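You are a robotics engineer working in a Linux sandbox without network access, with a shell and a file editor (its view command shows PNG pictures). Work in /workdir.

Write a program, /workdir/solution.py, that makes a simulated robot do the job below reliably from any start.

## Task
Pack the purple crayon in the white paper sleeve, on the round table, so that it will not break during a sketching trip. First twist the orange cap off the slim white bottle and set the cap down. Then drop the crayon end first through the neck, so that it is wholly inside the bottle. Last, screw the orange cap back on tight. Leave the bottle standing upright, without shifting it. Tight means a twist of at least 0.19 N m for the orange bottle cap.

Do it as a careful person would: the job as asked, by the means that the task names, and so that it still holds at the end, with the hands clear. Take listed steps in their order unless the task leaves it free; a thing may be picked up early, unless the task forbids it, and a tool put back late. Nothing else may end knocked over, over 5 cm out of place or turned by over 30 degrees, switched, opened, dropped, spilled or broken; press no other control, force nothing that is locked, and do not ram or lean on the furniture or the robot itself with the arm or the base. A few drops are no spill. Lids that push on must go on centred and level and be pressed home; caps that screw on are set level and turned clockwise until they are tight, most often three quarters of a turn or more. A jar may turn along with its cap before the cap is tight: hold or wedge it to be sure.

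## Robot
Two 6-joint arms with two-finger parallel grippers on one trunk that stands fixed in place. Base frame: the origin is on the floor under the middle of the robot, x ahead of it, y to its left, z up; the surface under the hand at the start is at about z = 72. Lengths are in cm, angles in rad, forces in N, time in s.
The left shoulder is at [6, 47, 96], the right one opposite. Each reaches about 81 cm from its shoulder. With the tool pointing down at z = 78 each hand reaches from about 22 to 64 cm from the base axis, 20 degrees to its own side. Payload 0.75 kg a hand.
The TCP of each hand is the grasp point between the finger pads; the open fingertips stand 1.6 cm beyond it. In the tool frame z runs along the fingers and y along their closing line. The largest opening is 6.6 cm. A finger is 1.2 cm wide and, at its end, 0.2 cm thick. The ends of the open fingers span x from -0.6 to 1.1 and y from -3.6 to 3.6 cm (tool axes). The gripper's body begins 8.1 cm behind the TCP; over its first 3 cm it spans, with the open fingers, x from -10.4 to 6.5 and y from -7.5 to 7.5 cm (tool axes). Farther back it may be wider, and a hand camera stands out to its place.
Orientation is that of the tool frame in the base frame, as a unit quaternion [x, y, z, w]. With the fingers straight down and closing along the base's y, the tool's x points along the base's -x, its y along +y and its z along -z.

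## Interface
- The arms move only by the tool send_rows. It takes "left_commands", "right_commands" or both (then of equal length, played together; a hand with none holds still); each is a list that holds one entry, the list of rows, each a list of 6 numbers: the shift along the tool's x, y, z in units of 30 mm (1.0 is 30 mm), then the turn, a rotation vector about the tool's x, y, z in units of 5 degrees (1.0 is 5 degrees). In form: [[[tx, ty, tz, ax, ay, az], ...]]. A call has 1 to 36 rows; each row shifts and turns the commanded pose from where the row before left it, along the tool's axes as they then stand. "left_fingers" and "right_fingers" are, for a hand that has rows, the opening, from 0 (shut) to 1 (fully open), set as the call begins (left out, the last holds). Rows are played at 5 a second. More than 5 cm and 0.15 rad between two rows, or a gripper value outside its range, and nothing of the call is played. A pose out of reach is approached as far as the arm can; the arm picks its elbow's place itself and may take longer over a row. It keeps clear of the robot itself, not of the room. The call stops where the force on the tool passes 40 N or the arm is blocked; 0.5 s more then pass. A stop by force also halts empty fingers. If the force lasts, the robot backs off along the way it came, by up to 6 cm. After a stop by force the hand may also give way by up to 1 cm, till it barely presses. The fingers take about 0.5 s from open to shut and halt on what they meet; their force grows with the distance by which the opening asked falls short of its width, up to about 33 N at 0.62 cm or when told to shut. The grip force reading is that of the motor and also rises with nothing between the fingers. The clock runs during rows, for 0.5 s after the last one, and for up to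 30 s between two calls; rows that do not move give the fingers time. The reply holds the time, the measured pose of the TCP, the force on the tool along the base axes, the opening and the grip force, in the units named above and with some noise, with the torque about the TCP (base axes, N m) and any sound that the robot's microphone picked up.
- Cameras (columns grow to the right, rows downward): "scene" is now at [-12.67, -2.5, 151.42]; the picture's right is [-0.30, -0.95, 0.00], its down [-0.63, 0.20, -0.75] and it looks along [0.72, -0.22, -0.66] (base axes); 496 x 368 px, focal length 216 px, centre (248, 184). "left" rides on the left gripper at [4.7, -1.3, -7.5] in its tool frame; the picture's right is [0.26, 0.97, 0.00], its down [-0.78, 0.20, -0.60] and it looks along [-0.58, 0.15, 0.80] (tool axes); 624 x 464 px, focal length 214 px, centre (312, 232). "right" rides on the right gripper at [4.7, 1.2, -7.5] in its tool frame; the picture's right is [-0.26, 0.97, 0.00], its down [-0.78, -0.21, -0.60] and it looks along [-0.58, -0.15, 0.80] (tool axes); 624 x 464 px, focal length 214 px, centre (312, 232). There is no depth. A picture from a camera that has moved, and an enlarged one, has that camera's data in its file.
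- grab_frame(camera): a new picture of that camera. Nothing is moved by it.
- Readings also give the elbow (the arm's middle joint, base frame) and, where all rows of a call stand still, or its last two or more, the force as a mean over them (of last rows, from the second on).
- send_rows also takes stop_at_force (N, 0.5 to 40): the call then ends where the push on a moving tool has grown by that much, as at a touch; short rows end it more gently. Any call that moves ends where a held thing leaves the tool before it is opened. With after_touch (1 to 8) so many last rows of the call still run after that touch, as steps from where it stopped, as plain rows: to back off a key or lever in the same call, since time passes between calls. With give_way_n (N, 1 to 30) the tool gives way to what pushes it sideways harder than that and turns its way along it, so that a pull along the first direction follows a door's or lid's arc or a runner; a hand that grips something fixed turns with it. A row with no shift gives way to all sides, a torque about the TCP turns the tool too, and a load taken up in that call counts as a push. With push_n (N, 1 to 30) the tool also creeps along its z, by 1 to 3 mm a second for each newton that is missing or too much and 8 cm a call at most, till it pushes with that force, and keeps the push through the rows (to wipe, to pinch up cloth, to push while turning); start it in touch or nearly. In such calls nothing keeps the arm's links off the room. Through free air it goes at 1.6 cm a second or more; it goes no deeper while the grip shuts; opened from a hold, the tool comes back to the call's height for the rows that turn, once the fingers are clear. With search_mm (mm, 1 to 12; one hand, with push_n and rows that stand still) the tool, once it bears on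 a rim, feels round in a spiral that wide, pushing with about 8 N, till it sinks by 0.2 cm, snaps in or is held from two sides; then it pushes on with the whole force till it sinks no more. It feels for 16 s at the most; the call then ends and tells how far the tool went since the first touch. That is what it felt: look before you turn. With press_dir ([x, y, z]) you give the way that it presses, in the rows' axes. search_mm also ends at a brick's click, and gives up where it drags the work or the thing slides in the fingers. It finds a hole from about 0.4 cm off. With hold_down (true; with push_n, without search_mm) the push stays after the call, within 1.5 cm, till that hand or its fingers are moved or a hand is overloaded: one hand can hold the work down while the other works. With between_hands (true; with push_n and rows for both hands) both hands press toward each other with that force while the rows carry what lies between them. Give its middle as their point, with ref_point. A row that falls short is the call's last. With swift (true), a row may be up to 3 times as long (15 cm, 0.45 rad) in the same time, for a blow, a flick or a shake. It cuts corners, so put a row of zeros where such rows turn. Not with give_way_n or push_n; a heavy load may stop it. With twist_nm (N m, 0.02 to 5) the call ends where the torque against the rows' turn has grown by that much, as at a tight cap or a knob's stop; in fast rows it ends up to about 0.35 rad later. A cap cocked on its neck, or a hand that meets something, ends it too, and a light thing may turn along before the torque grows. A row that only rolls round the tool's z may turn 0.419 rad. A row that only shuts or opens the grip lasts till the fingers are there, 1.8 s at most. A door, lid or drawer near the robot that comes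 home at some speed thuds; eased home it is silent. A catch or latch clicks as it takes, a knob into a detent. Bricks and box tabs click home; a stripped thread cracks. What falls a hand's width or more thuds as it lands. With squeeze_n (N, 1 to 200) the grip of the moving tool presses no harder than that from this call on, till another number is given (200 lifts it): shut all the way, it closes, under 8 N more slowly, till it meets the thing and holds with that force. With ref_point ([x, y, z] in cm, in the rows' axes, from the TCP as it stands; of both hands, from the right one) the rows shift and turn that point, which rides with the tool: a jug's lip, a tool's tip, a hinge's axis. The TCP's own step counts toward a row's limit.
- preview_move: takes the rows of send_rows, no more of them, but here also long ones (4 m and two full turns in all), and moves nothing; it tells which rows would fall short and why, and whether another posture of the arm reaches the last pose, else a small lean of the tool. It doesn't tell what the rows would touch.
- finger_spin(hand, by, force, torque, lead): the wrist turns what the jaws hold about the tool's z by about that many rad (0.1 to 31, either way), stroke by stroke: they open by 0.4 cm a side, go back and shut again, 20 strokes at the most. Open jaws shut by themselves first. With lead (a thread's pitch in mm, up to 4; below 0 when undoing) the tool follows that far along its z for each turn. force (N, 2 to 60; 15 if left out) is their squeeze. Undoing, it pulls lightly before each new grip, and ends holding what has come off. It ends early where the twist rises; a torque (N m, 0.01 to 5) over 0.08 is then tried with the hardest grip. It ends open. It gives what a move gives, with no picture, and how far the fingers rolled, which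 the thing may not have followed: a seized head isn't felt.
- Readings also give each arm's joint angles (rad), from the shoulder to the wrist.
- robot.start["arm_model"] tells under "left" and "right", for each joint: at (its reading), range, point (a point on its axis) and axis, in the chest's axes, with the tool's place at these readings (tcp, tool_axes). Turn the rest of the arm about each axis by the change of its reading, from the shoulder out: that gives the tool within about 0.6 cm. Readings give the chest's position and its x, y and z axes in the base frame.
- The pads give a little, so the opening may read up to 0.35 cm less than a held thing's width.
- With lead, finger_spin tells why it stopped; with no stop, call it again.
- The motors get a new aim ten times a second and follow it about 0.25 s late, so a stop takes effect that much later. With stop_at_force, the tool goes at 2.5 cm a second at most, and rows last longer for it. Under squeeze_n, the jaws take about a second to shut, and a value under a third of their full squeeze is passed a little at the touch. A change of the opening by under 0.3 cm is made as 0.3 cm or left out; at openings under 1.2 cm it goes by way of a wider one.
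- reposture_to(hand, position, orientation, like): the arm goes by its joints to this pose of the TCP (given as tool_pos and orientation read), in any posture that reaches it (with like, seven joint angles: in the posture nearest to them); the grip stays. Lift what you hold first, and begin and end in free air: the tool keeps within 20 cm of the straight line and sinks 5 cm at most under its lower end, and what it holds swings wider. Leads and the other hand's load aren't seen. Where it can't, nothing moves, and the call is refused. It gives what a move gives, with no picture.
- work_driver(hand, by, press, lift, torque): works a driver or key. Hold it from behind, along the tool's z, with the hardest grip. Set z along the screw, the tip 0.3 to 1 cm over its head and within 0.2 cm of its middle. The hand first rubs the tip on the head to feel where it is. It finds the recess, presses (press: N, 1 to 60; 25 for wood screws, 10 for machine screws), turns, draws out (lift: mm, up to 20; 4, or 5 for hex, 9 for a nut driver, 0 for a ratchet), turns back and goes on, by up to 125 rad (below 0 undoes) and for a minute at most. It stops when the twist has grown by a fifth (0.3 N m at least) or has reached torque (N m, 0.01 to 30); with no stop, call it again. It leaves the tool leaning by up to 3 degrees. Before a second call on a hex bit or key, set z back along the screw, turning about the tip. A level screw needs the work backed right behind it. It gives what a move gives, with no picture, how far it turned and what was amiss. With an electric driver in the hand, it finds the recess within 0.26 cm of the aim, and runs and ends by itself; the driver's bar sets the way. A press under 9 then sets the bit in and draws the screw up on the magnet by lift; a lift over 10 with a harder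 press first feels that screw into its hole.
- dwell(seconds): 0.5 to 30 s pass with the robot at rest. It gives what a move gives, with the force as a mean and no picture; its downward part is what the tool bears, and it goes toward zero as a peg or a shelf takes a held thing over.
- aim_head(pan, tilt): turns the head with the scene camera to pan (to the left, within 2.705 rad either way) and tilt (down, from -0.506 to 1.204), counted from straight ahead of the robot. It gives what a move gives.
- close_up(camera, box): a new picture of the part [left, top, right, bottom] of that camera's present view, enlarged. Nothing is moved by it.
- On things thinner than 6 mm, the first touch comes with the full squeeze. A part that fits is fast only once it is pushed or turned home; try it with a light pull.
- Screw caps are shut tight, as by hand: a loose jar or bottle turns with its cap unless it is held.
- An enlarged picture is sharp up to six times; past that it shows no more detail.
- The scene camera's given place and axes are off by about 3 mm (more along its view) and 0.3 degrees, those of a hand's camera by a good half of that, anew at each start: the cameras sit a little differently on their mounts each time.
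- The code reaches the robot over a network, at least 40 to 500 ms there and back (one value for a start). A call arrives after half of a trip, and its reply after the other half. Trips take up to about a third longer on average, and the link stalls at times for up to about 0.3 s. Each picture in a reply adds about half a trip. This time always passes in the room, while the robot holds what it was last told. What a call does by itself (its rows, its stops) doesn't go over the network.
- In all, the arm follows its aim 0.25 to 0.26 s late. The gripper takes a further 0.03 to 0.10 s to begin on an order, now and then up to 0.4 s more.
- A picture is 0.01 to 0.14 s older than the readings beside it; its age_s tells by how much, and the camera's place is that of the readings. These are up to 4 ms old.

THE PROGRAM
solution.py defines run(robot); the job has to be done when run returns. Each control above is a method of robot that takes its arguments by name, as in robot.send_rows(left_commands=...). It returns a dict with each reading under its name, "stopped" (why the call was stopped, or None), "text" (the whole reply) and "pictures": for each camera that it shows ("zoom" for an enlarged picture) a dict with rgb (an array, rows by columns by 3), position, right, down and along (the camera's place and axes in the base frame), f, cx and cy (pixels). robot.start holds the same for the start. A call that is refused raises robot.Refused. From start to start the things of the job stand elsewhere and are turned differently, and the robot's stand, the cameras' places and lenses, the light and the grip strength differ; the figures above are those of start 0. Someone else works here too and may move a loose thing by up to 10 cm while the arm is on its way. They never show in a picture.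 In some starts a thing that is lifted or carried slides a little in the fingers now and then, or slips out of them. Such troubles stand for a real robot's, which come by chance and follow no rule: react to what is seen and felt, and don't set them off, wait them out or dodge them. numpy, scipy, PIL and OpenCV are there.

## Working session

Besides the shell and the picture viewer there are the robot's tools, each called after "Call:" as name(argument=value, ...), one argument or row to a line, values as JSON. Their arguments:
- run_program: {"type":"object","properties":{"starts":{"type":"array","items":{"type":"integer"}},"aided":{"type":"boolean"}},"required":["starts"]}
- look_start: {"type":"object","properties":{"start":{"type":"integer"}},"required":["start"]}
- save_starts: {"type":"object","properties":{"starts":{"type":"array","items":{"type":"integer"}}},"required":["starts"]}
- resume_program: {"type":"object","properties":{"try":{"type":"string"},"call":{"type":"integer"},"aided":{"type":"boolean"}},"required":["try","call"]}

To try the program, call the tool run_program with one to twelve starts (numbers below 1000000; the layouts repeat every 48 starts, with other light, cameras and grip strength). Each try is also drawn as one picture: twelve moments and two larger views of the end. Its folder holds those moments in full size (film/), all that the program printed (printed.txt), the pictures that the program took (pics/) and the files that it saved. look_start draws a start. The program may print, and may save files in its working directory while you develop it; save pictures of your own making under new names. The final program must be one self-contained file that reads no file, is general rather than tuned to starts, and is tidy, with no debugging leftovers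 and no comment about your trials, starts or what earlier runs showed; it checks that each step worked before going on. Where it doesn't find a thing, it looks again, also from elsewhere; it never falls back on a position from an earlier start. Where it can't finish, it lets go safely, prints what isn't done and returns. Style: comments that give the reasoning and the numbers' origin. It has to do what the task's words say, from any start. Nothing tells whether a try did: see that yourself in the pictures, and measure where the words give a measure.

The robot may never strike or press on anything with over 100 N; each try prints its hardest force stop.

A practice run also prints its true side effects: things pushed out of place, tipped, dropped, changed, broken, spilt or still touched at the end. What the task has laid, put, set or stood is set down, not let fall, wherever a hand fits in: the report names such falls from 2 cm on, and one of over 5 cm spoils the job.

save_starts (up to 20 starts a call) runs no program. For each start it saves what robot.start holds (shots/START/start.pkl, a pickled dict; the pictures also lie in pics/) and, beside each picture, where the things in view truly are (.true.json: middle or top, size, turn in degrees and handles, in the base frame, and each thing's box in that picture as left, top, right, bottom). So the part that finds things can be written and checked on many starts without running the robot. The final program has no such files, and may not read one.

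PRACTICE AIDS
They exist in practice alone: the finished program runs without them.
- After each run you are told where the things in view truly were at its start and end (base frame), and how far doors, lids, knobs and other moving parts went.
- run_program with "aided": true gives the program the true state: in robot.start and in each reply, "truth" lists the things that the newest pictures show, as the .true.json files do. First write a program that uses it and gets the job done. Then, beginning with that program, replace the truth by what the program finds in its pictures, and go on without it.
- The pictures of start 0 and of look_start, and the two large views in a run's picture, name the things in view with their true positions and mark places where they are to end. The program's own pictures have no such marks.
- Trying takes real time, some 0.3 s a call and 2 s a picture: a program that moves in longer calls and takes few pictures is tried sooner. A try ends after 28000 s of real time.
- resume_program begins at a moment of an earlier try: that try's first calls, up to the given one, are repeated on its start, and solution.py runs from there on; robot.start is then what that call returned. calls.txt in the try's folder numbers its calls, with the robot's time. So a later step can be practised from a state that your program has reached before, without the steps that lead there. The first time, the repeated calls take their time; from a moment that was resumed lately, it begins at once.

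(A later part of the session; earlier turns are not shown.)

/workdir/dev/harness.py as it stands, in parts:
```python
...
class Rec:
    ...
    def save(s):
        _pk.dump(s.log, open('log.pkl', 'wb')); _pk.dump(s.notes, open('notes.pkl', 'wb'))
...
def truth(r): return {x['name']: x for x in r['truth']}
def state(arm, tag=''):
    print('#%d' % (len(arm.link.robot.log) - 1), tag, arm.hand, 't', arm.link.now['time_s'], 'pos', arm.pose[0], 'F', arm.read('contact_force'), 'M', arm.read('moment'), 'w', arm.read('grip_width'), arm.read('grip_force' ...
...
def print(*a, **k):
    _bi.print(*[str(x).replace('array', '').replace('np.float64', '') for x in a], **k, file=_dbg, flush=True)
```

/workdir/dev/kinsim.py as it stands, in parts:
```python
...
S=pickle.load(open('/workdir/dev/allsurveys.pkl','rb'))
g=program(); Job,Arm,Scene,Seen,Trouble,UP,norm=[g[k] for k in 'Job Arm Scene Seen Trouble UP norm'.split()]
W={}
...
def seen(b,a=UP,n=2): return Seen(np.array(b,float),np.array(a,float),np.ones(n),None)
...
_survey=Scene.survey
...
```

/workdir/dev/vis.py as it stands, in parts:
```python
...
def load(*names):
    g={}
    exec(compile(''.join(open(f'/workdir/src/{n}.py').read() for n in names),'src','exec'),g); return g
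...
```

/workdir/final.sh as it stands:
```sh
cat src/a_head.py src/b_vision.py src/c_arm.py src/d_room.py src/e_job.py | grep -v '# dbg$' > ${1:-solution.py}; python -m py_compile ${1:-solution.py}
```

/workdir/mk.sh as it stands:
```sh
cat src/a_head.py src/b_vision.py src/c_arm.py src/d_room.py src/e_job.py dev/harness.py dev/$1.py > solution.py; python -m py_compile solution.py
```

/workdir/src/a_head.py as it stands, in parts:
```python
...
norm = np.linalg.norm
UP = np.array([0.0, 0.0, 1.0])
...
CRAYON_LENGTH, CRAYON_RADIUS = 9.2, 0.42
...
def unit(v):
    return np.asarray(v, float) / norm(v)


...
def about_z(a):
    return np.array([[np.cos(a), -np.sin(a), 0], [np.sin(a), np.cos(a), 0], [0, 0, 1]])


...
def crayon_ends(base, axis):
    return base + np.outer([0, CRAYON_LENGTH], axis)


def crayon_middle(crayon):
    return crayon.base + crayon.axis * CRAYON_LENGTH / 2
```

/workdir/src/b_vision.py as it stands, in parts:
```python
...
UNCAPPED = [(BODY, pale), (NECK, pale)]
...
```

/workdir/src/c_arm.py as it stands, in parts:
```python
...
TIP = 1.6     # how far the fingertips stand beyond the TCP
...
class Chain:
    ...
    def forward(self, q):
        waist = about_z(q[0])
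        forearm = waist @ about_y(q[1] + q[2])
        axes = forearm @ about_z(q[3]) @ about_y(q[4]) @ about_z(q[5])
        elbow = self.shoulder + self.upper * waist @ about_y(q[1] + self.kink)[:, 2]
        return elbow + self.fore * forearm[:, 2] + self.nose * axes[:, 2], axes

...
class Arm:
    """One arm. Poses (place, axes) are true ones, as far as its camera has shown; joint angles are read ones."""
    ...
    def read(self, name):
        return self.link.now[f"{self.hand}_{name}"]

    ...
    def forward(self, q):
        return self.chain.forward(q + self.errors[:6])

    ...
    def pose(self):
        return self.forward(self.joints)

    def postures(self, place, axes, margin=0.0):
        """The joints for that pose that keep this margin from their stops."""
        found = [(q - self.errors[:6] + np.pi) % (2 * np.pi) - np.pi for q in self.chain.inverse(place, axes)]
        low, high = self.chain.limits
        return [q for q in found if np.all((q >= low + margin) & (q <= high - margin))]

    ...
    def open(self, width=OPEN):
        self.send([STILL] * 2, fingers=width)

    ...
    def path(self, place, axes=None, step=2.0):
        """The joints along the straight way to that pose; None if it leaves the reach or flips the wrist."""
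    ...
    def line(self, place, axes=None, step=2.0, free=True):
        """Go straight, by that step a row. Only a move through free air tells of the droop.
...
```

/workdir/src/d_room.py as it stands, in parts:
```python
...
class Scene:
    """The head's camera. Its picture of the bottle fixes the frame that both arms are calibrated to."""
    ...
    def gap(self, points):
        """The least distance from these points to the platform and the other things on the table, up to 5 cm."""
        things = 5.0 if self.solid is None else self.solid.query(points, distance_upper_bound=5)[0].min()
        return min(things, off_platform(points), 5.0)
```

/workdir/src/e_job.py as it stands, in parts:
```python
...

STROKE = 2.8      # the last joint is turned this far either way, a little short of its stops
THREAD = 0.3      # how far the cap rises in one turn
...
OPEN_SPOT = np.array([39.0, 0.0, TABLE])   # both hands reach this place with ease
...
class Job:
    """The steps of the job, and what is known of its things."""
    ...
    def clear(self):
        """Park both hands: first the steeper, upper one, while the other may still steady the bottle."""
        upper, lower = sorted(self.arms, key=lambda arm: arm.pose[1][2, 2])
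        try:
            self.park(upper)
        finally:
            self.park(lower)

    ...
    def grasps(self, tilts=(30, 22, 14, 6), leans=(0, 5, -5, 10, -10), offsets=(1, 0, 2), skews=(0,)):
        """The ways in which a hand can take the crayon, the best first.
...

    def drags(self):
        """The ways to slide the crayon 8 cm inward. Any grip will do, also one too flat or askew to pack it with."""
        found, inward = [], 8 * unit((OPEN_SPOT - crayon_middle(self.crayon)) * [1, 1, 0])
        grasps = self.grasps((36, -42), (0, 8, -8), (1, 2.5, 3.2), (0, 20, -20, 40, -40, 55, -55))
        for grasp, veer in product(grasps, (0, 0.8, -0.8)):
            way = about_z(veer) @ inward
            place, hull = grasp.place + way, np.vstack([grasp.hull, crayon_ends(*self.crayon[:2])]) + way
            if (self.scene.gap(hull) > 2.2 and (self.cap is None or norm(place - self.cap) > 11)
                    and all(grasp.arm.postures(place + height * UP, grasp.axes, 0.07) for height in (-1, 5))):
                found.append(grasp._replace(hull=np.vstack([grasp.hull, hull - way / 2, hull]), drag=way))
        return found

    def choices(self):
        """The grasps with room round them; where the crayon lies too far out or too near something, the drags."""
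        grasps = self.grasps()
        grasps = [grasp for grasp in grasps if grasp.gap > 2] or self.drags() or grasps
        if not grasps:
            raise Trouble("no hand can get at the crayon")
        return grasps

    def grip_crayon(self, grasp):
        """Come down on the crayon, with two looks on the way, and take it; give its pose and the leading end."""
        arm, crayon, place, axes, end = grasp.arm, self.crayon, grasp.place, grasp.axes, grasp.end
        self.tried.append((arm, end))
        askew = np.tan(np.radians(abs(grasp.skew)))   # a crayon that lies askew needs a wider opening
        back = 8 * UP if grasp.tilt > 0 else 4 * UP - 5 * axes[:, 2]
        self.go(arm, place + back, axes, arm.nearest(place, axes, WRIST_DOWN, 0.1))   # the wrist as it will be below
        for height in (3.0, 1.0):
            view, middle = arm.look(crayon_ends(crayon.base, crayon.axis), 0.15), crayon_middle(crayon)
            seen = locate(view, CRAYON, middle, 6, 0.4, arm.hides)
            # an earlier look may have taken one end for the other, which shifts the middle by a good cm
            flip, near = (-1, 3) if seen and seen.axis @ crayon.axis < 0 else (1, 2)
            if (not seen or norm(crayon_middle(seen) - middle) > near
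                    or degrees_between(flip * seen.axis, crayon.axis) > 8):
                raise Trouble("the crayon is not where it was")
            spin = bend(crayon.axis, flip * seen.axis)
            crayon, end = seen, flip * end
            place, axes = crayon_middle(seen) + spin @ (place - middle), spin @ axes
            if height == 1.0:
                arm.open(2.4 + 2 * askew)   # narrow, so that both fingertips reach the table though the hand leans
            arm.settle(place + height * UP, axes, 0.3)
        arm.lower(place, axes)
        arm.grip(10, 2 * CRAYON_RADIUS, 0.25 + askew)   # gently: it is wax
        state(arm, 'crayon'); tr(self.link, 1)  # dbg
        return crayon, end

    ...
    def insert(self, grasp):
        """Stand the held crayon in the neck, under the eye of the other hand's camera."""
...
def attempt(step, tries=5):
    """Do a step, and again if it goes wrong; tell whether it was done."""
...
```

```bash
cd /workdir && sh mk.sh full && cat > dev/potsim.py <<'E'
"""Crayon moved near the pot: true clearances of hand and crayon. usage: potsim.py first count"""
import sys; sys.path.insert(0,'/workdir/dev')
from kinsim import *
import kinsim
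POT={}
for n,(a,b,T) in S.items():
    if n%48==15: POT[15]=np.array([40.8,48.6,72]); continue
    if 'white bottle cap' in T: POT[n%48]=np.append(np.add(T['white bottle cap']['centre'][:2],[33.2,52.6]),72)
    elif 'narrow white paintbrush' in T: POT[n%48]=np.append(np.add(T['narrow white paintbrush']['centre'][:2],[1.0,1.5]),72)
def potgap(p):
    h=p[:,2]-72; r=norm(p[:,:2]-W['pot'][:2],axis=1)-(4.62+0.093*np.clip(h,0,10))
    return np.where(h>10,np.hypot(np.maximum(r,0),h-10),r).min()
FING=np.array([(0.25+x*(0.85+0.3*d),y,k,d) for x in(-1,0,1) for y in(-1,1) for k in (0,1) for d in np.arange(0,7.1,0.7)])
BODYP=g['HULL'][g['HULL'][:,2]<-7]
def truehull(s,q):
    w=s.__dict__.get('w',6.6); p,ax=s.chain.forward(q)
    f=np.column_stack([FING[:,0],FING[:,1]*(w/2+FING[:,2]*(0.2+0.3*FING[:,3])),1.6-FING[:,3]])
    return p+np.vstack([f,BODYP])@ax.T
def cpoints(c): return np.linspace(*g['crayon_ends'](c.base,c.axis),24)
_body=kinsim.body
def body(s,qs,what):
    _body(s,qs,what)
    for q in qs:
        d=potgap(truehull(s,q))
        if d<W['hand'][0]: W['hand']=(round(d,1),what+':'+'<'.join(f.name for f in traceback.extract_stack()[-3:-6:-1]))
        if s.__dict__.get('has')=='crayon':
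            p=s.chain.forward(q)[0]
            if p[2]<76:
                c=seen(np.append((p+s.off)[:2],72.42),W['crayon'].axis,3)
                W['lever']=min(W['lever'],potgap(cpoints(c))-0.42)
kinsim.body=body
_grip=Arm.grip
def grip(s,sq,width,spare=0.25):
    if width<1:
        p,ax=s.pose; c=W['crayon']; tip=p+1.3*ax[:,2]
        at=c.base+c.axis*((tip-c.base)@c.axis); a=g['unit'](np.cross(ax[:,1],UP)); a*=np.sign(a@c.axis)
        R=g['bend'](c.axis,a); W['crayon']=seen(at+R@(c.base-at),a,3)
        W['lever']=min(W['lever'],potgap(cpoints(W['crayon']))-0.42)
        W['log'].append('grip%+.0f'%np.degrees(np.arcsin(np.cross(c.axis,a)[2])))
    _grip(s,sq,width,spare)
Arm.grip=grip
def survey(s,known):
    c=W['crayon']; W['known'][2:]=[] if W['inside'] else [g['rings'](c.base,c.axis,np.vstack([g['BUTT'],g['POINT']]),8)]
    kinsim._survey(s,W['known'])
Scene.survey=survey
def crayon_at(c,yaw):
    a=np.array([np.cos(yaw),np.sin(yaw),0]); return seen(np.array([c[0],c[1],72.42])-4.6*a,a,3)
def case(seed):
    r=np.random.default_rng(seed); draws=0
    while 1:
        n=r.choice(sorted(S)); start,frame,T=S[n]
        if n%48 not in POT: continue
        W.clear(); W['pot']=POT[n%48]
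        foot=np.array(T['empty varnish bottle']['centre'][:2]+[72.]); c0=crayon_at(T['crayon']['centre'],np.radians(T['crayon']['yaw']))
        a=r.uniform(0,6.28); move=r.uniform(4,10)*np.array([np.cos(a),np.sin(a),0])
        pts=cpoints(c0)+move; gap=potgap(pts)-0.42
        if gap<0.5 or g['spread'](pts,foot)<1: continue
        draws+=1
        if gap<float(os.environ.get('NEAR',5)): break
    class R:
        Refused=RuntimeError
        def grab_frame(s,**k): return frame
    R.start=start
    W.update(known=[g['bottle_points'](foot),g['rings'](c0.base,c0.axis,np.vstack([g['BUTT'],g['POINT']]),8)],log=[],ok=True,capped=True,inside=False,twist=0,turned=4.7,near=9,cap=None,foot=foot,crayon=c0,move=move,hand=(9,''),lever=9)
    head=f'{seed} L{n%48} rel {(g["crayon_middle"](c0)+move-W["pot"])[:2].round(1)} yaw {T["crayon"]["yaw"]:.0f} gap {gap:.1f}'
    g['run'](R())
    return W['ok'] and W['inside'] and W['capped'],head,[l for l in W['log'] if 'not where it was' not in l],W['hand'],W['lever'],draws
if __name__=='__main__':
    from multiprocessing import Pool
    seeds=range(int(sys.argv[1]),int(sys.argv[1])+int(sys.argv[2])); res=[]
    with Pool(os.cpu_count()) as P:
        for ok,head,log,hand,lever,draws in P.imap(case,seeds):
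            res.append((ok,hand[0],lever,draws))
            if (not ok or hand[0]<0.8 or lever<0.1) and len(sys.argv)>3: print('OK ' if ok else 'BAD',head,'hand',float(hand[0]),hand[1],'lever %.1f'%lever,[l[:40] for l in dict.fromkeys(log) if l!='carry'])
    res=np.array(res); print('cases',len(res),'share of moves %.3f'%(len(res)/res[:,3].sum()),'unsolved',(res[:,0]==0).sum(),'hand<0',(res[:,1]<0).sum(),'hand<0.8',(res[:,1]<0.8).sum(),'lever<0',(res[:,2]<0).sum(),'any bad',((res[:,0]==0)|(res[:,1]<0.3)|(res[:,2]<0)).sum())
E
time python dev/potsim.py 0 120 v 2>&1 | cut -c1-200 | tail -50
```

```text
OK  0 L44 rel [-3.4 -7.1] yaw 140 gap 2.5 hand 0.9 line:settle<grip_crayon<draw_in lever -0.3 ['grip+40', 'draw_in', 'grip-0']
OK  2 L5 rel [-7.4  0.1] yaw -103 gap 2.2 hand 2.3 swing:travel<go<grip_crayon lever -3.7 ['grip-55', 'draw_in', 'grip-0']
OK  5 L27 rel [-5.8 -0.7] yaw -77 gap 0.8 hand 1.2 swing:travel<go<grip_crayon lever -4.9 ['grip+55', 'draw_in', 'grip-0']
BAD 10 L21 rel [ -1.4 -10.5] yaw -154 gap 3.8 hand 9.0  lever 9.0 ['pack: no hand can get at the crayon @pre']
OK  12 L8 rel [-9.  -0.5] yaw -115 gap 2.9 hand 2.7 swing:travel<go<grip_crayon lever -0.7 ['grip-40', 'draw_in', 'grip-0']
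OK  15 L27 rel [-4.8 -5.8] yaw -77 gap 0.9 hand -1.0 line:settle<grip_crayon<draw_in lever 1.1 ['grip+55', 'draw_in', 'grip-0']
OK  17 L5 rel [-8.7 -3.8] yaw -103 gap 2.6 hand 4.0 swing:travel<go<grip_crayon lever -0.5 ['grip-55', 'draw_in', 'grip-0']
OK  19 L47 rel [-7.4  1.6] yaw -126 gap 1.9 hand 3.2 line:settle<grip_crayon<draw_in lever -0.8 ['grip-20', 'draw_in', 'grip+0']
BAD 24 L27 rel [ -3.3 -12.3] yaw -77 gap 3.9 hand 9.0  lever 9.0 ['uncap: no hand can get at the crayon @pr']
OK  30 L5 rel [-8.8 -4.5] yaw -103 gap 2.7 hand 5.4 line:settle<grip_crayon<draw_in lever 0.0 ['grip-55', 'draw_in', 'grip-0']
BAD 32 L5 rel [-7.2 -4.5] yaw -103 gap 1.1 hand 4.7 swing:travel<go<grip_crayon lever 9.0 ['pack: no hand can get at the crayon @pre']
OK  40 L27 rel [-8.1  2.2] yaw -77 gap 2.3 hand 2.9 swing:travel<go<grip_crayon lever -0.4 ['grip+20', 'draw_in', 'grip-0']
OK  50 L47 rel [-7.9  1.4] yaw -126 gap 2.1 hand 3.6 line:settle<grip_crayon<draw_in lever -0.6 ['grip-20', 'draw_in', 'grip-0']
OK  57 L27 rel [-5.7 -4.9] yaw -77 gap 1.6 hand -0.4 line:settle<grip_crayon<draw_in lever 0.6 ['grip+55', 'draw_in', 'grip+0']
OK  63 L8 rel [-8.4  1.8] yaw -115 gap 3.3 hand 2.4 swing:travel<go<grip_crayon lever -1.2 ['grip-40', 'draw_in', 'grip-0']
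OK  65 L27 rel [-8.2 -4.1] yaw -77 gap 3.8 hand 2.7 line:settle<grip_crayon<draw_in lever -1.0 ['grip+55', 'draw_in', 'grip+0']
OK  67 L18 rel [-7.6 -2.4] yaw 136 gap 2.0 hand 2.6 swing:travel<go<grip_crayon lever -0.7 ['grip+20', 'draw_in', 'grip-0']
OK  70 L8 rel [-8.6  3.4] yaw -115 gap 4.2 hand 2.1 swing:travel<go<grip_crayon lever 0.1 ['grip-40', 'draw_in', 'grip+0']
OK  82 L5 rel [-9.   0.7] yaw -103 gap 3.8 hand 3.5 line:settle<grip_crayon<draw_in lever -0.7 ['grip-40', 'draw_in', 'grip+0']
BAD 93 L5 rel [-7.3 -5.2] yaw -103 gap 1.2 hand 4.7 swing:travel<go<grip_crayon lever 9.0 ['pack: no hand can get at the crayon @pre']
BAD 96 L44 rel [-0.9 -7.3] yaw 140 gap 1.1 hand 5.4 swing:travel<go<grip_crayon lever 9.0 ['pack: no hand can get at the crayon @pre']
OK  107 L27 rel [-8.7 -2.9] yaw -77 gap 4.0 hand 2.4 swing:travel<go<grip_crayon lever -1.6 ['grip+55', 'draw_in', 'grip-0']
BAD 116 L27 rel [-4.  -9.5] yaw -77 gap 2.0 hand 9.0  lever 9.0 ['uncap: no hand can get at the crayon @pr']
cases 120 share of moves 0.063 unsolved 6 hand<0 2 hand<0.8 2 lever<0 13 any bad 21
real	1m2.965s
user	1m58.971s
sys	0m2.246s
```

```bash
cd /workdir && python - <<'E'
p='src/e_job.py'
s=open(p).read()
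a=s.index("    def drags(self):"); b=s.index("    def choices(self):")
new='''    def drags(self):
        """The ways to slide the crayon 8 cm inward. Any grip will do, also one too flat or askew to pack it with.

        The closing fingers swing a crayon that lies askew into their line, hard enough to lever away
        what it meets. So neither that swing nor the drag may take it nearer to a thing that is near.
        """
        found, inward = [], 8 * unit((OPEN_SPOT - crayon_middle(self.crayon)) * [1, 1, 0])
        body = np.linspace(*crayon_ends(*self.crayon[:2]), 10)
        needed = min(self.scene.gap(body), 3) - 0.2   # the map may lack 2 cm of a thing beside the crayon
        for grasp in self.grasps((36, -42), (0, 8, -8), (1, 2.5, 3.2), (0, 20, -20, 40, -40, 55, -55)):
            pivot = grasp.place + TIP * grasp.axes[:, 2]
            swung = pivot + (body - pivot) @ about_z(np.radians(grasp.skew)).T
            for veer in (0, 0.8, -0.8):
                way = about_z(veer) @ inward
                place, hull = grasp.place + way, np.vstack([grasp.hull, swung]) + way
                if (self.scene.gap(hull) > 2.2 and self.scene.gap(np.vstack([swung, swung + way / 4])) > needed
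                        and (self.cap is None or norm(place - self.cap) > 11)
                        and all(grasp.arm.postures(place + height * UP, grasp.axes, 0.07) for height in (-1, 5))):
                    found.append(grasp._replace(hull=np.vstack([grasp.hull, hull - way / 2, hull]), drag=way))
        return found

'''
open(p,'w').write(s[:a]+new+s[b:])
E
time python dev/potsim.py 0 240 v 2>&1 | cut -c1-200 | tail -50
```

```text
BAD 0 L44 rel [-3.4 -7.1] yaw 140 gap 2.5 hand 5.4 swing:travel<go<grip_crayon lever 9.0 ['pack: no hand can get at the crayon @pre']
OK  1 L18 rel [-6.8 -4.3] yaw 136 gap 2.7 hand 0.5 swing:travel<go<grip_crayon lever 2.7 ['grip-0', 'draw_in', 'grip+0']
BAD 2 L5 rel [-7.4  0.1] yaw -103 gap 2.2 hand 5.5 swing:travel<go<grip_crayon lever 9.0 ['pack: no hand can get at the crayon @pre']
BAD 5 L27 rel [-5.8 -0.7] yaw -77 gap 0.8 hand 9.0  lever 9.0 ['uncap: no hand can get at the crayon @pr']
OK  6 L8 rel [-9.1  1.6] yaw -115 gap 3.9 hand 0.2 swing:travel<go<grip_crayon lever 2.6 ['grip+40', 'draw_in', 'grip-0']
BAD 10 L21 rel [ -1.4 -10.5] yaw -154 gap 3.8 hand 9.0  lever 9.0 ['pack: no hand can get at the crayon @pre']
OK  12 L8 rel [-9.  -0.5] yaw -115 gap 2.9 hand 0.4 line:settle<grip_crayon<draw_in lever 2.9 ['grip+40', 'draw_in', 'grip+0']
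BAD 15 L27 rel [-4.8 -5.8] yaw -77 gap 0.9 hand 9.0  lever 9.0 ['uncap: no hand can get at the crayon @pr']
OK  17 L5 rel [-8.7 -3.8] yaw -103 gap 2.6 hand 0.6 line:settle<grip_crayon<draw_in lever 2.8 ['grip+55', 'draw_in', 'grip+0']
BAD 19 L47 rel [-7.4  1.6] yaw -126 gap 1.9 hand 3.9 swing:travel<go<grip_crayon lever 9.0 ['pack: no hand can get at the crayon @pre']
BAD 24 L27 rel [ -3.3 -12.3] yaw -77 gap 3.9 hand 9.0  lever 9.0 ['uncap: no hand can get at the crayon @pr']
BAD 30 L5 rel [-8.8 -4.5] yaw -103 gap 2.7 hand 5.5 swing:travel<go<grip_crayon lever 9.0 ['pack: no hand can get at the crayon @pre']
BAD 32 L5 rel [-7.2 -4.5] yaw -103 gap 1.1 hand 4.7 swing:travel<go<grip_crayon lever 9.0 ['pack: no hand can get at the crayon @pre']
BAD 50 L47 rel [-7.9  1.4] yaw -126 gap 2.1 hand 3.9 swing:travel<go<grip_crayon lever 9.0 ['pack: no hand can get at the crayon @pre']
BAD 53 L8 rel [-8.6  1.8] yaw -115 gap 3.5 hand 7.2 swing:travel<go<grip_crayon lever 9.0 ['pack: no hand can get at the crayon @pre']
BAD 57 L27 rel [-5.7 -4.9] yaw -77 gap 1.6 hand 3.9 line:park<clear<prepare lever 9.0 ['uncap: no hand can get at the crayon @pr']
BAD 60 L27 rel [-6.4 -6.6] yaw -77 gap 2.7 hand 9.0  lever 9.0 ['uncap: no hand can get at the crayon @pr']
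BAD 63 L8 rel [-8.4  1.8] yaw -115 gap 3.3 hand 7.2 swing:travel<go<grip_crayon lever 9.0 ['pack: no hand can get at the crayon @pre']
BAD 65 L27 rel [-8.2 -4.1] yaw -77 gap 3.8 hand 3.9 line:park<clear<prepare lever 9.0 ['uncap: no hand can get at the crayon @pr']
BAD 82 L5 rel [-9.   0.7] yaw -103 gap 3.8 hand 4.7 swing:travel<go<grip_crayon lever 9.0 ['pack: no hand can get at the crayon @pre']
BAD 93 L5 rel [-7.3 -5.2] yaw -103 gap 1.2 hand 4.7 swing:travel<go<grip_crayon lever 9.0 ['pack: no hand can get at the crayon @pre']
BAD 96 L44 rel [-0.9 -7.3] yaw 140 gap 1.1 hand 5.4 swing:travel<go<grip_crayon lever 9.0 ['pack: no hand can get at the crayon @pre']
BAD 97 L5 rel [-8.8 -4.7] yaw -103 gap 2.7 hand 4.7 swing:travel<go<grip_crayon lever 9.0 ['pack: no hand can get at the crayon @pre']
BAD 107 L27 rel [-8.7 -2.9] yaw -77 gap 4.0 hand 3.9 line:park<clear<prepare lever 9.0 ['uncap: no hand can get at the crayon @pr']
BAD 116 L27 rel [-4.  -9.5] yaw -77 gap 2.0 hand 9.0  lever 9.0 ['uncap: no hand can get at the crayon @pr']
BAD 120 L27 rel [-5.5 -5.4] yaw -77 gap 1.5 hand 9.0  lever 9.0 ['uncap: no hand can get at the crayon @pr']
BAD 125 L27 rel [-7.1 -5.2] yaw -77 gap 3.0 hand 9.0  lever 9.0 ['uncap: no hand can get at the crayon @pr']
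BAD 144 L44 rel [-4.3 -6.2] yaw 140 gap 2.4 hand 5.4 swing:travel<go<grip_crayon lever 9.0 ['pack: no hand can get at the crayon @pre']
BAD 151 L21 rel [ -0.8 -10.5] yaw -154 gap 4.0 hand 9.0  lever 9.0 ['pack: no hand can get at the crayon @pre']
BAD 153 L5 rel [-8.4 -1.3] yaw -103 gap 2.8 hand 4.7 swing:travel<go<grip_crayon lever 9.0 ['pack: no hand can get at the crayon @pre']
BAD 160 L21 rel [ -0.5 -11. ] yaw -154 gap 4.6 hand 9.0  lever 9.0 ['pack: no hand can get at the crayon @pre']
BAD 165 L18 rel [-6.8 -3.3] yaw 136 gap 2.0 hand 8.3 swing:travel<go<grip_crayon lever 9.0 ['pack: no hand can get at the crayon @pre']
BAD 170 L27 rel [ -4.4 -10. ] yaw -77 gap 2.6 hand 9.0  lever 9.0 ['uncap: no hand can get at the crayon @pr']
BAD 171 L5 rel [-8.1 -3.2] yaw -103 gap 2.1 hand 4.7 swing:travel<go<grip_crayon lever 9.0 ['pack: no hand can get at the crayon @pre']
OK  172 L5 rel [-9.4 -3.7] yaw -103 gap 3.3 hand 0.4 line:settle<grip_crayon<draw_in lever 4.1 ['grip+40', 'draw_in', 'grip-0']
BAD 177 L5 rel [-7.3 -4.7] yaw -103 gap 1.2 hand 4.7 swing:travel<go<grip_crayon lever 9.0 ['pack: no hand can get at the crayon @pre']
BAD 178 L27 rel [-6.8 -3.5] yaw -77 gap 2.3 hand 3.9 line:park<clear<prepare lever 9.0 ['uncap: no hand can get at the crayon @pr']
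BAD 195 L44 rel [-5.1 -5.9] yaw 140 gap 2.7 hand 5.4 swing:travel<go<grip_crayon lever 9.0 ['pack: no hand can get at the crayon @pre']
BAD 197 L5 rel [-9.  -3.8] yaw -103 gap 3.0 hand 4.7 swing:travel<go<grip_crayon lever 9.0 ['pack: no hand can get at the crayon @pre']
BAD 198 L5 rel [-8.7 -1.5] yaw -103 gap 3.0 hand 4.7 swing:travel<go<grip_crayon lever 9.0 ['pack: no hand can get at the crayon @pre']
OK  199 L5 rel [-8.9  1.4] yaw -103 gap 4.0 hand 0.7 swing:travel<go<grip_crayon lever 2.5 ['grip+20', 'draw_in', 'grip+0']
BAD 200 L27 rel [-4.1 -8. ] yaw -77 gap 1.1 hand 9.0  lever 9.0 ['uncap: no hand can get at the crayon @pr']
BAD 214 L6 rel [ -2.2 -11. ] yaw 68 gap 1.7 hand 9.0  lever 9.0 ['pack: no hand can get at the crayon @pre']
BAD 221 L27 rel [ -4.3 -11. ] yaw -77 gap 3.4 hand 9.0  lever 9.0 ['uncap: no hand can get at the crayon @pr']
OK  223 L5 rel [-9.2 -3.5] yaw -103 gap 3.2 hand 0.0 line:settle<grip_crayon<draw_in lever 3.2 ['grip+55', 'draw_in', 'grip+0']
OK  231 L27 rel [ -4.  -10.8] yaw -77 gap 3.0 hand 0.7 line:settle<grip_crayon<draw_in lever 4.2 ['grip+55', 'draw_in', 'grip+0']
BAD 237 L5 rel [-7.6  1.7] yaw -103 gap 2.7 hand 4.7 swing:travel<go<grip_crayon lever 9.0 ['pack: no hand can get at the crayon @pre']
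BAD 239 L27 rel [-6.4 -5.6] yaw -77 gap 2.5 hand 3.9 line:park<clear<prepare lever 9.0 ['uncap: no hand can get at the crayon @pr']
cases 240 share of moves 0.061 unsolved 40 hand<0 0 hand<0.8 8 lever<0 0 any bad 42
real	2m12.323s
user	4m8.801s
sys	0m4.013s
```

```bash
cd /workdir && python - <<'E'
p='src/e_job.py'
s=open(p).read()
a=s.index("    def drags(self):"); b=s.index("    def choices(self):")
new='''    def drags(self):
        """The ways to slide the crayon 8 cm inward. Any grip will do, also one too flat or askew to pack it with.

        The closing fingers swing a crayon that lies askew into their line: better away from things than at them.
        """
        found, inward = [], 8 * unit((OPEN_SPOT - crayon_middle(self.crayon)) * [1, 1, 0])
        body = np.linspace(*crayon_ends(*self.crayon[:2]), 10)
        for grasp in self.grasps((36, -42), (0, 8, -8), (1, 2.5, 3.2), (0, 20, -20, 40, -40, 55, -55)):
            pivot = grasp.place + TIP * grasp.axes[:, 2]
            swung = pivot + (body - pivot) @ about_z(np.radians(grasp.skew)).T
            for veer in (0, 0.8, -0.8):
                way = about_z(veer) @ inward
                place, hull = grasp.place + way, np.vstack([grasp.hull, body]) + way
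                if (self.scene.gap(hull) > 2.2 and (self.cap is None or norm(place - self.cap) > 11)
                        and all(grasp.arm.postures(place + height * UP, grasp.axes, 0.07) for height in (-1, 5))):
                    cost = grasp.cost + 3 * max(2 - self.scene.gap(np.vstack([swung, swung + way / 4])), 0)
                    hull = np.vstack([grasp.hull, hull - way / 2, hull])
                    found.append(grasp._replace(cost=cost, hull=hull, drag=way))
        return sorted(found, key=lambda grasp: grasp.cost)

'''
s=s[:a]+new+s[b:]
old="""        arm.grip(10, 2 * CRAYON_RADIUS, 0.25 + askew)   # gently: it is wax
"""
new="""        if grasp.drag is None:
            arm.grip(10, 2 * CRAYON_RADIUS)   # gently: it is wax
        else:
            arm.line(arm.pose[0] + LIFT * UP, free=False)
            arm.grip(SQUEEZE, 2 * CRAYON_RADIUS, 0.25 + askew)
"""
assert old in s
s=s.replace(old,new).replace("STROKE = 2.8 ","LIFT, SQUEEZE = 0.1, 2.5\nSTROKE = 2.8 ")
open(p,'w').write(s)
E
cat > dev/nearpot.py <<'E'

def pot(link):
    T=truth(link('close_up',camera='scene',box=[120,140,300,274]))
    print('   POT',[(k[:7],T[k]['centre'],T[k]['yaw'],T[k]['tilt']) for k in ('red brush pot','black round paintbrush','crayon') if k in T])
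_di=Job.draw_in
def _draw(s,g):
    try: _di(s,g)
    finally: pot(s.link)
Job.draw_in=_draw
_g=Arm.grip
def _grip(s,*a):
    try: _g(s,*a)
    finally: state(s,'gripped'); pot(s.link)
Arm.grip=_grip
def run(robot):
    robot=Rec(robot)
    start=dict(_pk.load(open('/workdir/runs/086_start239/log.pkl','rb'))[0][3]); start.update({k:v for k,v in robot.start.items() if v is not None and k!='pictures'})
    start['pictures']={c:robot.grab_frame(camera=c)['pictures'][c] for c in ('scene','left','right')}
    robot.start=start
    try:
        job=Job(robot); job.shape=UNCAPPED; pot(job.link)
        attempt(job.prepare); job.clear(); pot(job.link)
    finally: robot.save()
E
sh mk.sh nearpot; cat dev/drawin.py
```

```text
_choices, _draw = Job.choices, Job.draw_in; _done = [0]
def _c(self):
    if _done[0]: return _choices(self)
    return self.drags()
def _d(self, grasp):
    _draw(self, grasp); _done[0] = 1
Job.choices, Job.draw_in = _c, _d
_run = run
def run(robot):
    robot=Rec(robot)
    try: _run(robot)
    finally: robot.save()
```

Call:
resume_program(
  try="runs/085_start239",
  call=137,
  aided=true,
)

```text
start 239: the program ran to its end; ended at 250 s after 67 calls; force stops 0; side effects: round brush black was pushed out of place; picture: runs/094_start239/film.png
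truly, at the start (base frame, cm): empty varnish bottle middle [35.3, -22.6, 79.5], turned 114.0 degrees; crayon middle [50.3, 12.0, 72.4], turned -126.0 degrees; orange bottle cap middle [35.3, -22.6, 86.6], turned 114.0 degrees; white bottle cap middle [30.0, -40.0, 73.1], turned -135.0 degrees; narrow white paintbrush middle [62.2, 11.1, 79.2], turned -157.0 degrees; black round paintbrush middle [67.0, 8.5, 84.4], turned -153.0 degrees; capped round paintbrush middle [68.4, 10.0, 85.7], turned -147.0 degrees; wide white paintbrush middle [65.2, 11.2, 79.3], turned -138.0 degrees; wide orange flat paintbrush middle [65.4, 18.1, 83.9], turned -107.0 degrees; fine round paintbrush middle [67.3, 9.6, 83.2], turned -130.0 degrees
truly, at the end (base frame, cm): empty varnish bottle middle [35.4, -19.5, 79.5], turned 117.0 degrees; crayon middle [51.8, 8.0, 72.4], turned -155.0 degrees; white bottle cap middle [30.0, -40.0, 73.1], turned -135.0 degrees; water tub middle [39.7, -59.0, 78.2], turned -153.0 degrees; orange bottle cap middle [45.9, -33.1, 73.2], turned 103.0 degrees
truly, parts that move: charcoal box tray slides from 0 (shut) to 82 (open) mm: 0 at the start, 0 to 0 on the way, 0 at the end
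```

Call:
resume_program(
  try="runs/085_start239",
  call=115,
  aided=true,
)

```text
start 239: the program ran to its end; ended at 219 s after 66 calls; force stops 0; side effects: round brush black was pushed out of place; picture: runs/095_start239/film.png
truly, at the start (base frame, cm): empty varnish bottle middle [35.3, -22.6, 79.5], turned 114.0 degrees; crayon middle [50.3, 12.0, 72.4], turned -126.0 degrees; orange bottle cap middle [35.3, -22.6, 86.6], turned 114.0 degrees; white bottle cap middle [30.0, -40.0, 73.1], turned -135.0 degrees; narrow white paintbrush middle [62.2, 11.1, 79.2], turned -157.0 degrees; black round paintbrush middle [67.0, 8.5, 84.4], turned -153.0 degrees; capped round paintbrush middle [68.4, 10.0, 85.7], turned -147.0 degrees; wide white paintbrush middle [65.2, 11.2, 79.3], turned -138.0 degrees; wide orange flat paintbrush middle [65.4, 18.1, 83.9], turned -107.0 degrees; fine round paintbrush middle [67.3, 9.6, 83.2], turned -130.0 degrees
truly, at the end (base frame, cm): empty varnish bottle middle [35.4, -19.5, 79.5], turned 117.0 degrees; crayon middle [51.2, 13.6, 72.4], turned -164.0 degrees; white bottle cap middle [30.0, -40.0, 73.1], turned -135.0 degrees; water tub middle [39.7, -59.0, 78.2], turned -153.0 degrees; orange bottle cap middle [45.9, -33.1, 73.2], turned 103.0 degrees
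truly, parts that move: charcoal box tray slides from 0 (shut) to 82 (open) mm: 0 at the start, 0 to 0 on the way, 0 at the end
```

```bash
cd /workdir && for d in $(ls -d runs/* | tail -2); do echo $d; grep -E "POT|draw in|gripped|prepare|stopped|CRASH|Error" $d/dbg.txt | cut -c1-190; done
```

```text
runs/094_start239
   POT [('crayon', [56.9, 13.7, 72.4], -135.0, 108)]
draw in left 8.335259355613811 36 -20 2.622046787319925 [-6.26 -4.99  0.  ]
#39 gripped left t 221.9 pos [53.73 11.18 73.22] F [-1.7, 1.4, 0.9] M [-0.07, -0.09, -0.11] w 0.94 3.3 q [0.827, 1.077, 0.0, 1.028, -0.724, 0.967, -1.511]
   POT [('red bru', [63.2, 12.6, 77.0], -135.0, 0), ('black r', [67.1, 8.5, 84.4], -154.0, 20), ('crayon', [57.0, 13.6, 72.4], -135.0, 82)]
   POT [('crayon', [51.8, 8.0, 72.4], -155.0, 106)]
   POT [('crayon', [51.8, 8.0, 72.4], -155.0, 106)]
runs/095_start239
   POT [('crayon', [57.1, 14.7, 72.4], -125.0, 135)]
draw in left 12.995581646439591 36 -40 2.268195124144703 [-7.96  0.82  0.  ]
#38 gripped left t 191.5 pos [54.58 11.78 73.37] F [-4.8, 6.1, 0.7] M [-0.25, -0.2, -0.15] w 0.65 17.1 q [0.796, 1.012, 0.0, 1.166, -0.794, 0.794, -1.583]
   POT [('red bru', [64.7, 11.1, 77.0], -130.0, 0), ('black r', [69.1, 7.6, 83.3], -156.0, 32), ('crayon', [58.4, 13.4, 72.4], -150.0, 68)]
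   POT [('crayon', [51.2, 13.6, 72.4], -164.0, 108)]
   POT [('crayon', [51.2, 13.6, 72.4], -164.0, 108)]
```

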